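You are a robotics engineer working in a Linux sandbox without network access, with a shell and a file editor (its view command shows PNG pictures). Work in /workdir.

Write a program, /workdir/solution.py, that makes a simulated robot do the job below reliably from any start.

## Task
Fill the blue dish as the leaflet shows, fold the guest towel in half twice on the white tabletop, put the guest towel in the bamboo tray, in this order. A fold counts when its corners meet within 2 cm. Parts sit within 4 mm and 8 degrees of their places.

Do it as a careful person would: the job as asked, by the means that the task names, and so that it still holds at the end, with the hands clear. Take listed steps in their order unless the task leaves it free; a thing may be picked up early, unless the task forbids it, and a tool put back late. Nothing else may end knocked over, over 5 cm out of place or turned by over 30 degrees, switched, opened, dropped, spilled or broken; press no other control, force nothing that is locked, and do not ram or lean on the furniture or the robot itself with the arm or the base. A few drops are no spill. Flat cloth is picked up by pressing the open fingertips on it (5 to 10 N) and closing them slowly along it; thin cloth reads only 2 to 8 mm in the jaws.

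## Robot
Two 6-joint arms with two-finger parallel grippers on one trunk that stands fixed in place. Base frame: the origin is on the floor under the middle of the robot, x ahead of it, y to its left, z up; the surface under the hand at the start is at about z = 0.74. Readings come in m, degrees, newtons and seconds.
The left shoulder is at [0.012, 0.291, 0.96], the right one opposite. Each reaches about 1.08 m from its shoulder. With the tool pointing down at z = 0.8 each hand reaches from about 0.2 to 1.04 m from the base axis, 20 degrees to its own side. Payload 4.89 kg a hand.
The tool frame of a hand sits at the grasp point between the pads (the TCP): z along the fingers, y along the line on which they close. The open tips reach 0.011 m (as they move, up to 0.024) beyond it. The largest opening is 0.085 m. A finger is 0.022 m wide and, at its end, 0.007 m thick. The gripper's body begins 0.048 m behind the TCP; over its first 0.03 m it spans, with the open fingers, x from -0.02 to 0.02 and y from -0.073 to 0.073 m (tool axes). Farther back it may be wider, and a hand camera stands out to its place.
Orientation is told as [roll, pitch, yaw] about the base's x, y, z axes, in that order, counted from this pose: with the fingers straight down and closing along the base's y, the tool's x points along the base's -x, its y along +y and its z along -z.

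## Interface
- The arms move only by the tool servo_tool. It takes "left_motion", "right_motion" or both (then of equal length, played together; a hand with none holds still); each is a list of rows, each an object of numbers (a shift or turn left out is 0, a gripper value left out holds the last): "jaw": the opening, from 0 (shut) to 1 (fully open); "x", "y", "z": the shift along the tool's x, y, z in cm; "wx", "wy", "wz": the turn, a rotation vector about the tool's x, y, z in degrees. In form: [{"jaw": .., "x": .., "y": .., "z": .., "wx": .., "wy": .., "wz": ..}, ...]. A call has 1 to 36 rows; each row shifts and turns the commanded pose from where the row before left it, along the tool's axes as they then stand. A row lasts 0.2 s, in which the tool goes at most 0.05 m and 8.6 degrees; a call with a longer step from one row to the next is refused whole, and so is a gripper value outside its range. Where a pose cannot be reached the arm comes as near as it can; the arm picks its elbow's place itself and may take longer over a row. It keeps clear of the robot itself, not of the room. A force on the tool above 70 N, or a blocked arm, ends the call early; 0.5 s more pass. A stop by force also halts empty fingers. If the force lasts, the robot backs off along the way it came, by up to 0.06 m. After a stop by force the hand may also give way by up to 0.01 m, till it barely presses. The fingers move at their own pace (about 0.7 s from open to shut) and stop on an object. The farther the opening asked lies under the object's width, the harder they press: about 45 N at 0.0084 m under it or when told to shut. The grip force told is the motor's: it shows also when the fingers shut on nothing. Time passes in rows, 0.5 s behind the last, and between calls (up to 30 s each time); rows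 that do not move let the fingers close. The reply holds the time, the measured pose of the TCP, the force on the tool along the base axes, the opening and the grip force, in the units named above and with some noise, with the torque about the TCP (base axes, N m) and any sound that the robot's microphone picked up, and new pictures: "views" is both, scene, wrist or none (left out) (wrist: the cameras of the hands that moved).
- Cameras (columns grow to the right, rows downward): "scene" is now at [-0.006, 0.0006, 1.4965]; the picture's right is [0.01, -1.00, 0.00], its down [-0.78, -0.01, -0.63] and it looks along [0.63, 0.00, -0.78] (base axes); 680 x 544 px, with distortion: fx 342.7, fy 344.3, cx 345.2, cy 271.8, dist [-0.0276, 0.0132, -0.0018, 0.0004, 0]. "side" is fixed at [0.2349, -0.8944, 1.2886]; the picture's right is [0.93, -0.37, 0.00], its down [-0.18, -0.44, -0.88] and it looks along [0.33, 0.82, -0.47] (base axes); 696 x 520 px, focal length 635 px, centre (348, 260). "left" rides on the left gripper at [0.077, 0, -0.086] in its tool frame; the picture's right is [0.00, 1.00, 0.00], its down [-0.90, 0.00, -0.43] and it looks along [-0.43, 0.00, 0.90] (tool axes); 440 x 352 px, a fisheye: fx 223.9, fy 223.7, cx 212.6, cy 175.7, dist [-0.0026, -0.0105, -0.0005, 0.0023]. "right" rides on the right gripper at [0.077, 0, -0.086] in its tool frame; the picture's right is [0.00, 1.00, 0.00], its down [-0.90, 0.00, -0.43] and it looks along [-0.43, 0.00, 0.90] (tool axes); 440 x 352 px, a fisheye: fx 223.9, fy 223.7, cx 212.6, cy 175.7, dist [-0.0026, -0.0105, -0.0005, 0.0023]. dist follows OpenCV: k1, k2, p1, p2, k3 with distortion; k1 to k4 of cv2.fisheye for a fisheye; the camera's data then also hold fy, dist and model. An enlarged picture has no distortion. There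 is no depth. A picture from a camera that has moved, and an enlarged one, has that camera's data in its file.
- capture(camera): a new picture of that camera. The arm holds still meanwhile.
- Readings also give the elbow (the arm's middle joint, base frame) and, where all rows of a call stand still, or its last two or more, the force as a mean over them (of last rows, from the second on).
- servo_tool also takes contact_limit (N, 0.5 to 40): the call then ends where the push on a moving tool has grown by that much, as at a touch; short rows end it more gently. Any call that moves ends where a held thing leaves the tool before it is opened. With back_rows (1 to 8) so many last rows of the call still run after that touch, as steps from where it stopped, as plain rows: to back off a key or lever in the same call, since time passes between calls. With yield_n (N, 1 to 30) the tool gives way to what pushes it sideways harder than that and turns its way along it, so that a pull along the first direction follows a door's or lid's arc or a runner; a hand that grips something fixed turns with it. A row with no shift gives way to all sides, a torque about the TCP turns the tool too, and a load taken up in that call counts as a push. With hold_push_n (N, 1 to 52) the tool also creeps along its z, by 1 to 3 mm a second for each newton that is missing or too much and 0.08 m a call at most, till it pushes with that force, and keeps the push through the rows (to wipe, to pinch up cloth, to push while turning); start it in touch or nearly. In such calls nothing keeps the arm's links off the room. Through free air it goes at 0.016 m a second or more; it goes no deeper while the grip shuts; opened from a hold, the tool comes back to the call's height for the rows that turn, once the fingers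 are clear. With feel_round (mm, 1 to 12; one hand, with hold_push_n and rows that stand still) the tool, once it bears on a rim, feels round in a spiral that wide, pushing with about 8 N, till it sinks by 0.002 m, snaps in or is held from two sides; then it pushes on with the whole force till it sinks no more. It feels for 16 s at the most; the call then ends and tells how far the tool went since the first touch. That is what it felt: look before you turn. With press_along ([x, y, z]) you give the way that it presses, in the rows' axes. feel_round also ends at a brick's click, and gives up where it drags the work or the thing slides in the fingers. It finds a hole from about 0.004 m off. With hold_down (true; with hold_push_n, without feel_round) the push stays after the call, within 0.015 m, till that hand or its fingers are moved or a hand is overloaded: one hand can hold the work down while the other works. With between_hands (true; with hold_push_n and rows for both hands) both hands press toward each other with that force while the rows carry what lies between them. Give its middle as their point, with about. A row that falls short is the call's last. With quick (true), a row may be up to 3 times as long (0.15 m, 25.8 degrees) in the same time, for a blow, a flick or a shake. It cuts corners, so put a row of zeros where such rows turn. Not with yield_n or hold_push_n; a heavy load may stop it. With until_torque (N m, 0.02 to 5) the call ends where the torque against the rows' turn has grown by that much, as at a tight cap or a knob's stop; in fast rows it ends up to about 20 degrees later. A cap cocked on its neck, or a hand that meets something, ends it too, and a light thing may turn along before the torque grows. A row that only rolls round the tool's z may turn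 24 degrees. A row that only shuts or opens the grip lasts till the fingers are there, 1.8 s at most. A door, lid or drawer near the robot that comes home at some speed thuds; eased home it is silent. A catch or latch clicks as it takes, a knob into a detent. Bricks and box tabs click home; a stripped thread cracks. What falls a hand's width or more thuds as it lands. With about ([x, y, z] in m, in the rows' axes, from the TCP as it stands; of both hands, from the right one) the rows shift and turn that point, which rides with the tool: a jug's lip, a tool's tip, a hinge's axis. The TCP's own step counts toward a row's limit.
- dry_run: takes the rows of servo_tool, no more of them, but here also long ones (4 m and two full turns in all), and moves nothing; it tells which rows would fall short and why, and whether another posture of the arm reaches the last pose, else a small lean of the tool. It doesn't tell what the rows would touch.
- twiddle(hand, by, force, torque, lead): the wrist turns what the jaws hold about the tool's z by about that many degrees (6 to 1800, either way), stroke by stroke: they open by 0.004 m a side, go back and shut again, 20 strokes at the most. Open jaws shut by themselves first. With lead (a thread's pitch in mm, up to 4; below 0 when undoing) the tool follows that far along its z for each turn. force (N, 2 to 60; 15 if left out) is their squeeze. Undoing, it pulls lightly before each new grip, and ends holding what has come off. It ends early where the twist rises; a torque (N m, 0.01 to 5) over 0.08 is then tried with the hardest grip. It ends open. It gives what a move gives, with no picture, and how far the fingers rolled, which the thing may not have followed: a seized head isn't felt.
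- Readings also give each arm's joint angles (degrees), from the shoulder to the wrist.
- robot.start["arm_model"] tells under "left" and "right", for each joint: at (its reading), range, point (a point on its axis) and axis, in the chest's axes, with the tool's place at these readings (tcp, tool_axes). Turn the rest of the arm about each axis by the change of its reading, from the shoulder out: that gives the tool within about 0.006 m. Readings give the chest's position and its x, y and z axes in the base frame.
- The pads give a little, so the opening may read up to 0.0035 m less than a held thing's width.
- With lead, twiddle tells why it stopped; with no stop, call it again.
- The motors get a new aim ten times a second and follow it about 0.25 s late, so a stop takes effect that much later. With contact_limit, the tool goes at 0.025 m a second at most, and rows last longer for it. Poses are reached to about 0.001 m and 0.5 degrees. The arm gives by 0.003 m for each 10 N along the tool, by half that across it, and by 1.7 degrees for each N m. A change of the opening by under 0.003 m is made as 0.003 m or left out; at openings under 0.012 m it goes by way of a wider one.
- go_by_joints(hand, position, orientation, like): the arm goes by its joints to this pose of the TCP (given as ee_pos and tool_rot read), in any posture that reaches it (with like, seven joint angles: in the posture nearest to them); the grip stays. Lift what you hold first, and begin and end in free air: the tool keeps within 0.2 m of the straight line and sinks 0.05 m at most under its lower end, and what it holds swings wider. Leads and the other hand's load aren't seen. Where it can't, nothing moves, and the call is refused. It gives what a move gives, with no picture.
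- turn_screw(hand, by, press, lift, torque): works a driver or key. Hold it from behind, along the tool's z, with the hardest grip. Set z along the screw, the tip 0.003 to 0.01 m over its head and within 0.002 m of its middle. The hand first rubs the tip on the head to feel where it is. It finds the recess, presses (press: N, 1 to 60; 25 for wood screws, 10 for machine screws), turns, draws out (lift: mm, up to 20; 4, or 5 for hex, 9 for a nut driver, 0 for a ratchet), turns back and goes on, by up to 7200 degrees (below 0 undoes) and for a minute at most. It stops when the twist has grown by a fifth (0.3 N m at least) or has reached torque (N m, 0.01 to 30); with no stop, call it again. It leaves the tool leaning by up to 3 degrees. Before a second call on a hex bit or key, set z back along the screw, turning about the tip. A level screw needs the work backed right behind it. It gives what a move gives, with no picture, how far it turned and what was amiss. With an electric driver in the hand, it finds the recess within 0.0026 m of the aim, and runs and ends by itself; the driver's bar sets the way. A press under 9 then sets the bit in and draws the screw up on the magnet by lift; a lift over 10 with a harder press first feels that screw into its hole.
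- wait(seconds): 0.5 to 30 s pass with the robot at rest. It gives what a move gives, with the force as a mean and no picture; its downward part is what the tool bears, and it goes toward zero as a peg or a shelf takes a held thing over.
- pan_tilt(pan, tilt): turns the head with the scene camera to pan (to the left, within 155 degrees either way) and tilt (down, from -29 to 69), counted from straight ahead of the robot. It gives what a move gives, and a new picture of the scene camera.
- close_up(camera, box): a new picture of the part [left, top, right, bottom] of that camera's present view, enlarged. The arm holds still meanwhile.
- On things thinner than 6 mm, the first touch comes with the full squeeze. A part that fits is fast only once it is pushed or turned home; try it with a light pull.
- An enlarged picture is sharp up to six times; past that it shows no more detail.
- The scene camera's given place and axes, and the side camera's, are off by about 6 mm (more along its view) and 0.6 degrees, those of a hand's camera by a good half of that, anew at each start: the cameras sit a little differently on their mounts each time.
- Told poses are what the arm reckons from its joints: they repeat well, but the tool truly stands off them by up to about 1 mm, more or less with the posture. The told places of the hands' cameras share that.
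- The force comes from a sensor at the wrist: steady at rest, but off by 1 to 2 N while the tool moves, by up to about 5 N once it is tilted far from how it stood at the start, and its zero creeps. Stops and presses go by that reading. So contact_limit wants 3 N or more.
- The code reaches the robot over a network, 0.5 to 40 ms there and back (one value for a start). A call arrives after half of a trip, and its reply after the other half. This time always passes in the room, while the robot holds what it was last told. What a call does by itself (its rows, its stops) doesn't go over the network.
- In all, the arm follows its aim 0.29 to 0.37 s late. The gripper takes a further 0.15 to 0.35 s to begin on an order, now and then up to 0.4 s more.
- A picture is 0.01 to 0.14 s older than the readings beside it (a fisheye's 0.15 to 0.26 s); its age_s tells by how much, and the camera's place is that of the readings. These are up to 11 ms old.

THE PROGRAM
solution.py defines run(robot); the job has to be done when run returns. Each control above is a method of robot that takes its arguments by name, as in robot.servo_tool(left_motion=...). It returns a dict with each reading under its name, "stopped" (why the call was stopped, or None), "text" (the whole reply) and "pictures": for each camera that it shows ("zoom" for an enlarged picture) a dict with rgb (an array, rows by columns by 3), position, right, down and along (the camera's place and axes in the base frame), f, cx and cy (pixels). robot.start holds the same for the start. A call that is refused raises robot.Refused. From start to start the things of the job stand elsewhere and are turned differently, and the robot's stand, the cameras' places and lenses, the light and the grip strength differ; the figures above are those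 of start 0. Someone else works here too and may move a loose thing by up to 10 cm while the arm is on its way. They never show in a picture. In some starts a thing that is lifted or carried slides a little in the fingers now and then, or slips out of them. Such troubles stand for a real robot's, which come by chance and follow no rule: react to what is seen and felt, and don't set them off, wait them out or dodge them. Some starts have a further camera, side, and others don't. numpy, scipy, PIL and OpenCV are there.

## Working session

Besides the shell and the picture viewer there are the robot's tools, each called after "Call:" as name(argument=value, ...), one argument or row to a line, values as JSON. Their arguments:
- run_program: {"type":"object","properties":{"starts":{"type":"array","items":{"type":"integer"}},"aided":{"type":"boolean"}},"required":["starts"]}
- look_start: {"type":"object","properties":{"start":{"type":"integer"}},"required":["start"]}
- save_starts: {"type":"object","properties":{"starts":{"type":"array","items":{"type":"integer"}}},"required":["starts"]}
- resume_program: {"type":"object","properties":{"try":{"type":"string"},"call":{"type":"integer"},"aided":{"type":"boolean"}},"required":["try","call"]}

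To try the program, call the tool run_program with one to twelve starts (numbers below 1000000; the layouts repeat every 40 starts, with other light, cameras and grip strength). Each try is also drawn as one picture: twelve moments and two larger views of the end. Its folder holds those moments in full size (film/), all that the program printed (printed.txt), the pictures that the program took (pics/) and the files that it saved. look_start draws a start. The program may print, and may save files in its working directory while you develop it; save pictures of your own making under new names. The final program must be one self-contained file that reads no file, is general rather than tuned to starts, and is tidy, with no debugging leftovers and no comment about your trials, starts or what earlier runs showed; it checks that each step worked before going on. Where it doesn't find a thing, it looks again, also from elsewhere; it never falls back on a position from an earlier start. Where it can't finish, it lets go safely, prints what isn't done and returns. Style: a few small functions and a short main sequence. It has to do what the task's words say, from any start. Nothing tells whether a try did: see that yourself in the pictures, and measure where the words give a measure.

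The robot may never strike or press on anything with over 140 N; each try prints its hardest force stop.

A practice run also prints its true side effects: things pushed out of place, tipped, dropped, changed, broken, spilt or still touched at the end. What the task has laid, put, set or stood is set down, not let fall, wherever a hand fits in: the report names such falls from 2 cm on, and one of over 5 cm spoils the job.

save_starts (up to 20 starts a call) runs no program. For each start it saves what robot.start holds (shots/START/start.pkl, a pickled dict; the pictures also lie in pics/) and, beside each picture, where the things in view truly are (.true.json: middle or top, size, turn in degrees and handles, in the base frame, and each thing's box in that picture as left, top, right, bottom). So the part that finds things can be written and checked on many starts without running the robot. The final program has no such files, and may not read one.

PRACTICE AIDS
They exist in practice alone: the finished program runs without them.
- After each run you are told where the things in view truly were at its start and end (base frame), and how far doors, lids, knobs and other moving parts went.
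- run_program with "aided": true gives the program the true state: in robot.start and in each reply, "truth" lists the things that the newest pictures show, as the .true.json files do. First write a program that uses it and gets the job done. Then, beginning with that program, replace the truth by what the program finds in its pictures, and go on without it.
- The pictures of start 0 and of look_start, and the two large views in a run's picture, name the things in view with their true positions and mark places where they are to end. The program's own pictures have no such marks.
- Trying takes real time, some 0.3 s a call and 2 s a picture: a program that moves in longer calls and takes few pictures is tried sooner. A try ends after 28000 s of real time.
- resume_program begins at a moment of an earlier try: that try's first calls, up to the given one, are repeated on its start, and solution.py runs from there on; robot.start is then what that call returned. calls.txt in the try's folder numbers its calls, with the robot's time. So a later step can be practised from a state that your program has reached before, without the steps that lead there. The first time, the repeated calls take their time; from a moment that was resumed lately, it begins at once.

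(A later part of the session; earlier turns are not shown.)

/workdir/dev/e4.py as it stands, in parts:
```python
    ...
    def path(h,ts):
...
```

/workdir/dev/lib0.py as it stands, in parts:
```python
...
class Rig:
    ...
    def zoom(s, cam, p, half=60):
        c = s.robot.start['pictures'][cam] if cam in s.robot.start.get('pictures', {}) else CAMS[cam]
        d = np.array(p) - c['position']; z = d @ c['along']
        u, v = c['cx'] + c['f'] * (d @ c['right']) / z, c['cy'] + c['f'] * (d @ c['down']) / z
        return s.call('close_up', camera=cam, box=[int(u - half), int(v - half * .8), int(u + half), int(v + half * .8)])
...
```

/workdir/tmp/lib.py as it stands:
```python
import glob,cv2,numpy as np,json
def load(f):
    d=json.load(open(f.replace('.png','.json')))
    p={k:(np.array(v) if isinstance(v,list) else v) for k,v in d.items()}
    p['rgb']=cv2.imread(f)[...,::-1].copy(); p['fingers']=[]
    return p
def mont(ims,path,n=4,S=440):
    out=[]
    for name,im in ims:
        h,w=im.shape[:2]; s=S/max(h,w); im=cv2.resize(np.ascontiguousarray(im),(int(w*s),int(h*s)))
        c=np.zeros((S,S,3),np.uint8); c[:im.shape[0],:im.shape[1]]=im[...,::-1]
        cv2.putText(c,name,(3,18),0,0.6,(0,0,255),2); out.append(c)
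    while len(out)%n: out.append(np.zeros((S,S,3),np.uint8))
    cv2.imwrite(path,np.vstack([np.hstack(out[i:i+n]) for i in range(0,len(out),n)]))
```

Call:
run_program(
  starts=[576,577,578,579,580,581,582,583,584,585,586,587],
)

```text
start 576: the program ran to its end; ended at 373 s after 190 calls; force stops 0; side effects: none; picture: runs/054_start576/film.png
truly, at the start (base frame, m): guest dish middle [0.642, -0.332, 0.748], turned -51.0 degrees; slatted drainer middle [0.789, -0.394, 0.748], turned 176.0 degrees; guest soap middle [0.772, -0.268, 0.751], turned -9.0 degrees; guest nailbrush middle [0.767, -0.531, 0.754], turned -136.0 degrees; guest towel middle [0.725, 0.019, 0.743], its own corners [[0.576, 0.232, 0.743], [0.592, -0.188, 0.743], [0.868, -0.189, 0.743], [0.852, 0.232, 0.743]], 100% lying open; white tabletop top [0.82, 0.0, 0.74], turned -90.0 degrees; bamboo tray top [0.68, 0.385, 0.745], turned -90.0 degrees; bamboo tray middle [0.68, 0.385, 0.751], turned -90.0 degrees
truly, at the end (base frame, m): guest dish middle [0.642, -0.332, 0.748], turned -51.0 degrees; slatted drainer middle [0.629, -0.314, 0.753], turned 129.0 degrees; guest soap middle [0.628, -0.314, 0.773], turned -51.0 degrees; guest nailbrush middle [0.673, -0.368, 0.759], turned 129.0 degrees; guest towel middle [0.672, 0.382, 0.757], its own corners [[0.605, 0.29, 0.77], [0.604, 0.283, 0.748], [0.603, 0.283, 0.754], [0.61, 0.28, 0.759]], 26% lying open; white tabletop top [0.82, 0.0, 0.74], turned -90.0 degrees; bamboo tray top [0.68, 0.385, 0.745], turned -90.0 degrees

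start 577: the program ran to its end; ended at 393 s after 208 calls; force stops 0; side effects: none; picture: runs/054_start577/film.png
truly, at the start (base frame, m): guest dish middle [0.599, -0.381, 0.748], turned -113.0 degrees; slatted drainer middle [0.72, -0.582, 0.748], turned -141.0 degrees; guest soap middle [0.803, -0.395, 0.751], turned -117.0 degrees; guest nailbrush middle [0.695, -0.358, 0.754], turned -7.0 degrees; guest towel middle [0.7, -0.026, 0.743], its own corners [[0.525, 0.167, 0.743], [0.592, -0.248, 0.743], [0.867, -0.215, 0.743], [0.799, 0.2, 0.743]], 100% lying open; white tabletop top [0.82, -0.05, 0.74], turned -90.0 degrees; bamboo tray top [0.68, 0.335, 0.745], turned -90.0 degrees; bamboo tray middle [0.68, 0.335, 0.751], turned -90.0 degrees
truly, at the end (base frame, m): guest dish middle [0.599, -0.381, 0.748], turned -113.0 degrees; slatted drainer middle [0.609, -0.36, 0.753], turned -113.0 degrees; guest soap middle [0.608, -0.359, 0.773], turned -113.0 degrees; guest nailbrush middle [0.58, -0.425, 0.759], turned 67.0 degrees; guest towel middle [0.675, 0.344, 0.758], its own corners [[0.612, 0.247, 0.769], [0.612, 0.245, 0.748], [0.611, 0.242, 0.753], [0.615, 0.243, 0.759]], 26% lying open; white tabletop top [0.82, -0.05, 0.74], turned -90.0 degrees; bamboo tray top [0.68, 0.335, 0.745], turned -90.0 degrees
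Trying again: stopped in row 6 (right hand): the held thing left the tool; the commanded pose is now the measured one

start 578: the program ran to its end; ended at 382 s after 192 calls; force stops 0; side effects: none; picture: runs/054_start578/film.png
truly, at the start (base frame, m): guest dish middle [0.7, -0.393, 0.748], turned 67.0 degrees; slatted drainer middle [0.909, -0.248, 0.748], turned -4.0 degrees; guest soap middle [0.807, -0.438, 0.751], turned -107.0 degrees; guest nailbrush middle [0.807, -0.344, 0.754], turned -66.0 degrees; guest towel middle [0.739, -0.001, 0.743], its own corners [[0.572, 0.198, 0.743], [0.625, -0.22, 0.743], [0.9, -0.196, 0.743], [0.847, 0.222, 0.743]], 100% lying open; white tabletop top [0.87, 0.0, 0.74], turned -90.0 degrees; bamboo tray top [0.73, 0.385, 0.745], turned -90.0 degrees; bamboo tray middle [0.73, 0.385, 0.751], turned -90.0 degrees
truly, at the end (base frame, m): guest dish middle [0.7, -0.393, 0.748], turned 67.0 degrees; slatted drainer middle [0.692, -0.415, 0.753], turned 67.0 degrees; guest soap middle [0.692, -0.415, 0.773], turned -113.0 degrees; guest nailbrush middle [0.719, -0.349, 0.759], turned 67.0 degrees; guest towel middle [0.725, 0.39, 0.758], its own corners [[0.656, 0.296, 0.769], [0.661, 0.292, 0.748], [0.661, 0.291, 0.754], [0.659, 0.289, 0.759]], 26% lying open; white tabletop top [0.87, 0.0, 0.74], turned -90.0 degrees; bamboo tray top [0.73, 0.385, 0.745], turned -90.0 degrees

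start 579: the program ran to its end; ended at 370 s after 191 calls; force stops 0; side effects: none; picture: runs/054_start579/film.png
truly, at the start (base frame, m): guest dish middle [0.5, -0.29, 0.748], turned -86.0 degrees; slatted drainer middle [0.64, -0.217, 0.748], turned -99.0 degrees; guest soap middle [0.562, -0.429, 0.751], turned 141.0 degrees; guest nailbrush middle [0.702, -0.311, 0.754], turned -29.0 degrees; guest towel middle [0.631, 0.061, 0.743], its own corners [[0.489, 0.279, 0.743], [0.491, -0.142, 0.743], [0.767, -0.152, 0.743], [0.765, 0.269, 0.743]], 100% lying open; white tabletop top [0.72, 0.05, 0.74], turned -90.0 degrees; bamboo tray top [0.58, 0.435, 0.745], turned -90.0 degrees; leaflet middle [0.924, -0.149, 0.873], turned -87.0 degrees
truly, at the end (base frame, m): guest dish middle [0.5, -0.29, 0.748], turned -86.0 degrees; slatted drainer middle [0.498, -0.267, 0.753], turned 94.0 degrees; guest soap middle [0.499, -0.268, 0.773], turned 94.0 degrees; guest nailbrush middle [0.504, -0.339, 0.759], turned -86.0 degrees; guest towel middle [0.583, 0.437, 0.757], its own corners [[0.528, 0.33, 0.77], [0.532, 0.334, 0.748], [0.531, 0.333, 0.755], [0.534, 0.328, 0.764]], 26% lying open; white tabletop top [0.72, 0.05, 0.74], turned -90.0 degrees; bamboo tray top [0.58, 0.435, 0.745], turned -90.0 degrees; bamboo tray middle [0.58, 0.435, 0.751], turned -90.0 degrees

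start 580: the program ran to its end; ended at 430 s after 215 calls; force stops 0; side effects: none; picture: runs/054_start580/film.png
truly, at the start (base frame, m): guest dish middle [0.523, -0.353, 0.748], turned 94.0 degrees; slatted drainer middle [0.748, -0.249, 0.748], turned -115.0 degrees; guest soap middle [0.625, -0.346, 0.751], turned -142.0 degrees; guest nailbrush middle [0.761, -0.408, 0.754], turned -47.0 degrees; guest towel middle [0.671, 0.061, 0.743], its own corners [[0.516, 0.27, 0.743], [0.544, -0.15, 0.743], [0.82, -0.143, 0.743], [0.792, 0.277, 0.743]], 100% lying open; white tabletop top [0.82, 0.05, 0.74], turned -90.0 degrees; bamboo tray top [0.68, 0.435, 0.745], turned -90.0 degrees; bamboo tray middle [0.68, 0.435, 0.751], turned -90.0 degrees
truly, at the end (base frame, m): guest dish middle [0.523, -0.353, 0.748], turned 94.0 degrees; slatted drainer middle [0.524, -0.377, 0.753], turned 94.0 degrees; guest soap middle [0.524, -0.377, 0.773], turned 94.0 degrees; guest nailbrush middle [0.52, -0.306, 0.759], turned -86.0 degrees; guest towel middle [0.675, 0.44, 0.757], its own corners [[0.608, 0.343, 0.768], [0.609, 0.344, 0.748], [0.608, 0.344, 0.754], [0.61, 0.338, 0.759]], 27% lying open; white tabletop top [0.82, 0.05, 0.74], turned -90.0 degrees; bamboo tray top [0.68, 0.435, 0.745], turned -90.0 degrees

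start 581: the program ran to its end; ended at 398 s after 205 calls; force stops 0; side effects: none; picture: runs/054_start581/film.png
truly, at the start (base frame, m): guest dish middle [0.452, -0.224, 0.748], turned -104.0 degrees; slatted drainer middle [0.666, -0.186, 0.748], turned -87.0 degrees; guest soap middle [0.661, -0.357, 0.751], turned 178.0 degrees; guest nailbrush middle [0.564, -0.313, 0.754], turned -117.0 degrees; guest towel middle [0.611, 0.094, 0.743], its own corners [[0.462, 0.307, 0.743], [0.478, -0.114, 0.743], [0.754, -0.114, 0.743], [0.737, 0.307, 0.743]], 100% lying open; white tabletop top [0.72, 0.1, 0.74], turned -90.0 degrees; bamboo tray top [0.58, 0.485, 0.745], turned -90.0 degrees; bamboo tray middle [0.58, 0.485, 0.751], turned -90.0 degrees
truly, at the end (base frame, m): guest dish middle [0.452, -0.224, 0.748], turned -104.0 degrees; slatted drainer middle [0.457, -0.2, 0.753], turned 76.0 degrees; guest soap middle [0.457, -0.199, 0.773], turned -104.0 degrees; guest nailbrush middle [0.439, -0.271, 0.759], turned -104.0 degrees; guest towel middle [0.579, 0.489, 0.757], its own corners [[0.518, 0.391, 0.77], [0.52, 0.389, 0.748], [0.519, 0.384, 0.754], [0.521, 0.384, 0.759]], 27% lying open; white tabletop top [0.72, 0.1, 0.74], turned -90.0 degrees; bamboo tray top [0.58, 0.485, 0.745], turned -90.0 degrees; bamboo tray middle [0.58, 0.485, 0.751], turned -90.0 degrees
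Trying again: the soap is not in the fingers

start 582: the program ran to its end; ended at 400 s after 191 calls; force stops 0; side effects: none; picture: runs/054_start582/film.png
truly, at the start (base frame, m): guest dish middle [0.785, -0.329, 0.748], turned 87.0 degrees; slatted drainer middle [0.66, -0.325, 0.748], turned -92.0 degrees; guest soap middle [0.563, -0.277, 0.751], turned -83.0 degrees; guest nailbrush middle [0.674, -0.495, 0.754], turned -74.0 degrees; guest towel middle [0.609, 0.013, 0.743], its own corners [[0.446, 0.215, 0.743], [0.49, -0.203, 0.743], [0.766, -0.185, 0.743], [0.721, 0.234, 0.743]], 100% lying open; white tabletop top [0.77, 0.0, 0.74], turned -90.0 degrees; bamboo tray top [0.63, 0.385, 0.745], turned -90.0 degrees; bamboo tray middle [0.63, 0.385, 0.751], turned -90.0 degrees; leaflet middle [0.958, -0.362, 0.873], turned -95.0 degrees
truly, at the end (base frame, m): guest dish middle [0.785, -0.329, 0.748], turned 87.0 degrees; slatted drainer middle [0.783, -0.353, 0.753], turned -94.0 degrees; guest soap middle [0.783, -0.352, 0.773], turned 87.0 degrees; guest nailbrush middle [0.788, -0.28, 0.759], turned 87.0 degrees; guest towel middle [0.627, 0.392, 0.758], its own corners [[0.562, 0.295, 0.768], [0.566, 0.292, 0.748], [0.565, 0.29, 0.754], [0.566, 0.289, 0.759]], 26% lying open; white tabletop top [0.77, 0.0, 0.74], turned -90.0 degrees; bamboo tray top [0.63, 0.385, 0.745], turned -90.0 degrees

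start 583: the program ran to its end; ended at 379 s after 198 calls; force stops 0; side effects: none; picture: runs/054_start583/film.png
truly, at the start (base frame, m): guest dish middle [0.624, -0.201, 0.748], turned 14.0 degrees; slatted drainer middle [0.602, -0.356, 0.748], turned 46.0 degrees; guest soap middle [0.793, -0.194, 0.751], turned 108.0 degrees; guest nailbrush middle [0.499, -0.237, 0.754], turned -147.0 degrees; guest towel middle [0.64, 0.149, 0.743], its own corners [[0.472, 0.348, 0.743], [0.525, -0.07, 0.743], [0.8, -0.046, 0.743], [0.747, 0.372, 0.743]], 100% lying open; white tabletop top [0.77, 0.15, 0.74], turned -90.0 degrees; bamboo tray top [0.63, 0.535, 0.745], turned -90.0 degrees
truly, at the end (base frame, m): guest dish middle [0.624, -0.201, 0.748], turned 14.0 degrees; slatted drainer middle [0.602, -0.208, 0.753], turned 14.0 degrees; guest soap middle [0.602, -0.207, 0.773], turned -166.0 degrees; guest nailbrush middle [0.67, -0.19, 0.759], turned -166.0 degrees; guest towel middle [0.63, 0.539, 0.757], its own corners [[0.574, 0.432, 0.769], [0.579, 0.438, 0.748], [0.578, 0.433, 0.753], [0.576, 0.431, 0.759]], 27% lying open; white tabletop top [0.77, 0.15, 0.74], turned -90.0 degrees; bamboo tray top [0.63, 0.535, 0.745], turned -90.0 degrees; bamboo tray middle [0.63, 0.535, 0.751], turned -90.0 degrees

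start 584: the program ran to its end; ended at 435 s after 217 calls; force stops 0; side effects: none; picture: runs/054_start584/film.png
truly, at the start (base frame, m): guest dish middle [0.531, -0.17, 0.748], turned -92.0 degrees; slatted drainer middle [0.633, -0.167, 0.748], turned 16.0 degrees; guest soap middle [0.753, -0.264, 0.751], turned 154.0 degrees; guest nailbrush middle [0.792, -0.37, 0.754], turned -98.0 degrees; guest towel middle [0.69, 0.099, 0.743], its own corners [[0.522, 0.298, 0.743], [0.575, -0.12, 0.743], [0.85, -0.096, 0.743], [0.797, 0.322, 0.743]], 100% lying open; white tabletop top [0.82, 0.1, 0.74], turned -90.0 degrees; bamboo tray top [0.68, 0.485, 0.745], turned -90.0 degrees; bamboo tray middle [0.68, 0.485, 0.751], turned -90.0 degrees
truly, at the end (base frame, m): guest dish middle [0.53, -0.17, 0.748], turned -91.0 degrees; slatted drainer middle [0.53, -0.145, 0.753], turned 89.0 degrees; guest soap middle [0.531, -0.146, 0.773], turned -91.0 degrees; guest nailbrush middle [0.53, -0.22, 0.759], turned -91.0 degrees; guest towel middle [0.676, 0.48, 0.758], its own corners [[0.614, 0.387, 0.772], [0.61, 0.379, 0.748], [0.609, 0.378, 0.764], [0.617, 0.379, 0.769]], 26% lying open; white tabletop top [0.82, 0.1, 0.74], turned -90.0 degrees; bamboo tray top [0.68, 0.485, 0.745], turned -90.0 degrees
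Trying again: stopped in row 5 (right hand): the held thing left the tool; the commanded pose is now the measured one
Trying again: stopped in row 6 (right hand): the held thing left the tool; the commanded pose is now the measured one

start 585: the program ran to its end; ended at 376 s after 192 calls; force stops 0; side effects: none; picture: runs/054_start585/film.png
truly, at the start (base frame, m): guest dish middle [0.662, -0.459, 0.748], turned 129.0 degrees; slatted drainer middle [0.798, -0.221, 0.748], turned -179.0 degrees; guest soap middle [0.773, -0.456, 0.751], turned -87.0 degrees; guest nailbrush middle [0.704, -0.313, 0.754], turned 32.0 degrees; guest towel middle [0.778, 0.035, 0.743], its own corners [[0.594, 0.22, 0.743], [0.681, -0.192, 0.743], [0.953, -0.146, 0.743], [0.866, 0.266, 0.743]], 100% lying open; white tabletop top [0.87, 0.05, 0.74], turned -90.0 degrees; bamboo tray top [0.73, 0.435, 0.745], turned -90.0 degrees; bamboo tray middle [0.73, 0.435, 0.751], turned -90.0 degrees
truly, at the end (base frame, m): guest dish middle [0.662, -0.459, 0.748], turned 129.0 degrees; slatted drainer middle [0.676, -0.478, 0.753], turned 128.0 degrees; guest soap middle [0.676, -0.478, 0.773], turned -52.0 degrees; guest nailbrush middle [0.632, -0.421, 0.759], turned -52.0 degrees; guest towel middle [0.728, 0.435, 0.757], its own corners [[0.664, 0.334, 0.768], [0.67, 0.335, 0.748], [0.669, 0.334, 0.754], [0.67, 0.329, 0.76]], 28% lying open; white tabletop top [0.87, 0.05, 0.74], turned -90.0 degrees; bamboo tray top [0.73, 0.435, 0.745], turned -90.0 degrees

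start 586: the program ran to its end; ended at 377 s after 196 calls; force stops 0; side effects: none; picture: runs/054_start586/film.png
truly, at the start (base frame, m): guest dish middle [0.544, -0.211, 0.748], turned -109.0 degrees; slatted drainer middle [0.759, -0.185, 0.748], turned -96.0 degrees; guest soap middle [0.606, -0.404, 0.751], turned -106.0 degrees; guest nailbrush middle [0.703, -0.327, 0.754], turned -98.0 degrees; guest towel middle [0.663, 0.121, 0.743], its own corners [[0.482, 0.308, 0.743], [0.562, -0.105, 0.743], [0.835, -0.063, 0.743], [0.755, 0.35, 0.743]], 100% lying open; white tabletop top [0.82, 0.1, 0.74], turned -90.0 degrees; bamboo tray top [0.68, 0.485, 0.745], turned -90.0 degrees
truly, at the end (base frame, m): guest dish middle [0.544, -0.211, 0.748], turned -109.0 degrees; slatted drainer middle [0.551, -0.189, 0.753], turned -109.0 degrees; guest soap middle [0.551, -0.19, 0.773], turned -110.0 degrees; guest nailbrush middle [0.528, -0.256, 0.759], turned -109.0 degrees; guest towel middle [0.673, 0.476, 0.758], its own corners [[0.603, 0.387, 0.777], [0.612, 0.378, 0.764], [0.611, 0.381, 0.768], [0.607, 0.381, 0.776]], 26% lying open; white tabletop top [0.82, 0.1, 0.74], turned -90.0 degrees; bamboo tray top [0.68, 0.485, 0.745], turned -90.0 degrees

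start 587: the program ran to its end; ended at 402 s after 209 calls; force stops 0; side effects: none; picture: runs/054_start587/film.png
truly, at the start (base frame, m): guest dish middle [0.635, -0.36, 0.748], turned 36.0 degrees; slatted drainer middle [0.816, -0.369, 0.748], turned 109.0 degrees; guest soap middle [0.744, -0.552, 0.751], turned -148.0 degrees; guest nailbrush middle [0.924, -0.408, 0.754], turned 76.0 degrees; guest towel middle [0.769, -0.07, 0.743], its own corners [[0.606, 0.132, 0.743], [0.65, -0.286, 0.743], [0.926, -0.268, 0.743], [0.881, 0.151, 0.743]], 100% lying open; white tabletop top [0.87, -0.05, 0.74], turned -90.0 degrees; bamboo tray top [0.73, 0.335, 0.745], turned -90.0 degrees; bamboo tray middle [0.73, 0.335, 0.751], turned -90.0 degrees
truly, at the end (base frame, m): guest dish middle [0.635, -0.36, 0.748], turned 36.0 degrees; slatted drainer middle [0.617, -0.374, 0.753], turned -143.0 degrees; guest soap middle [0.617, -0.374, 0.773], turned -143.0 degrees; guest nailbrush middle [0.673, -0.33, 0.759], turned 37.0 degrees; guest towel middle [0.724, 0.338, 0.757], its own corners [[0.655, 0.242, 0.769], [0.657, 0.244, 0.748], [0.655, 0.244, 0.754], [0.658, 0.237, 0.758]], 26% lying open; white tabletop top [0.87, -0.05, 0.74], turned -90.0 degrees; bamboo tray top [0.73, 0.335, 0.745], turned -90.0 degrees
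Trying again: the soap is not in the fingers
```

```bash
cd /workdir; python3 - <<'E'
import sys; sys.path.insert(0,'tmp')
from lib import *
ims=[]
for d in ('054_start586','054_start584','053_start567','052_start555'):
    fs=sorted(glob.glob(f'runs/{d}/pics/*zoom.png')); b=load(fs[-3])['rgb']; H,W=b.shape[:2]
    ims.append((d[-3:],b[int(H*.35):int(H*.85),int(W*.25):int(W*.75)]))
mont(ims,'tmp/a.png',4,380)
E
```

```text
(no output)
```

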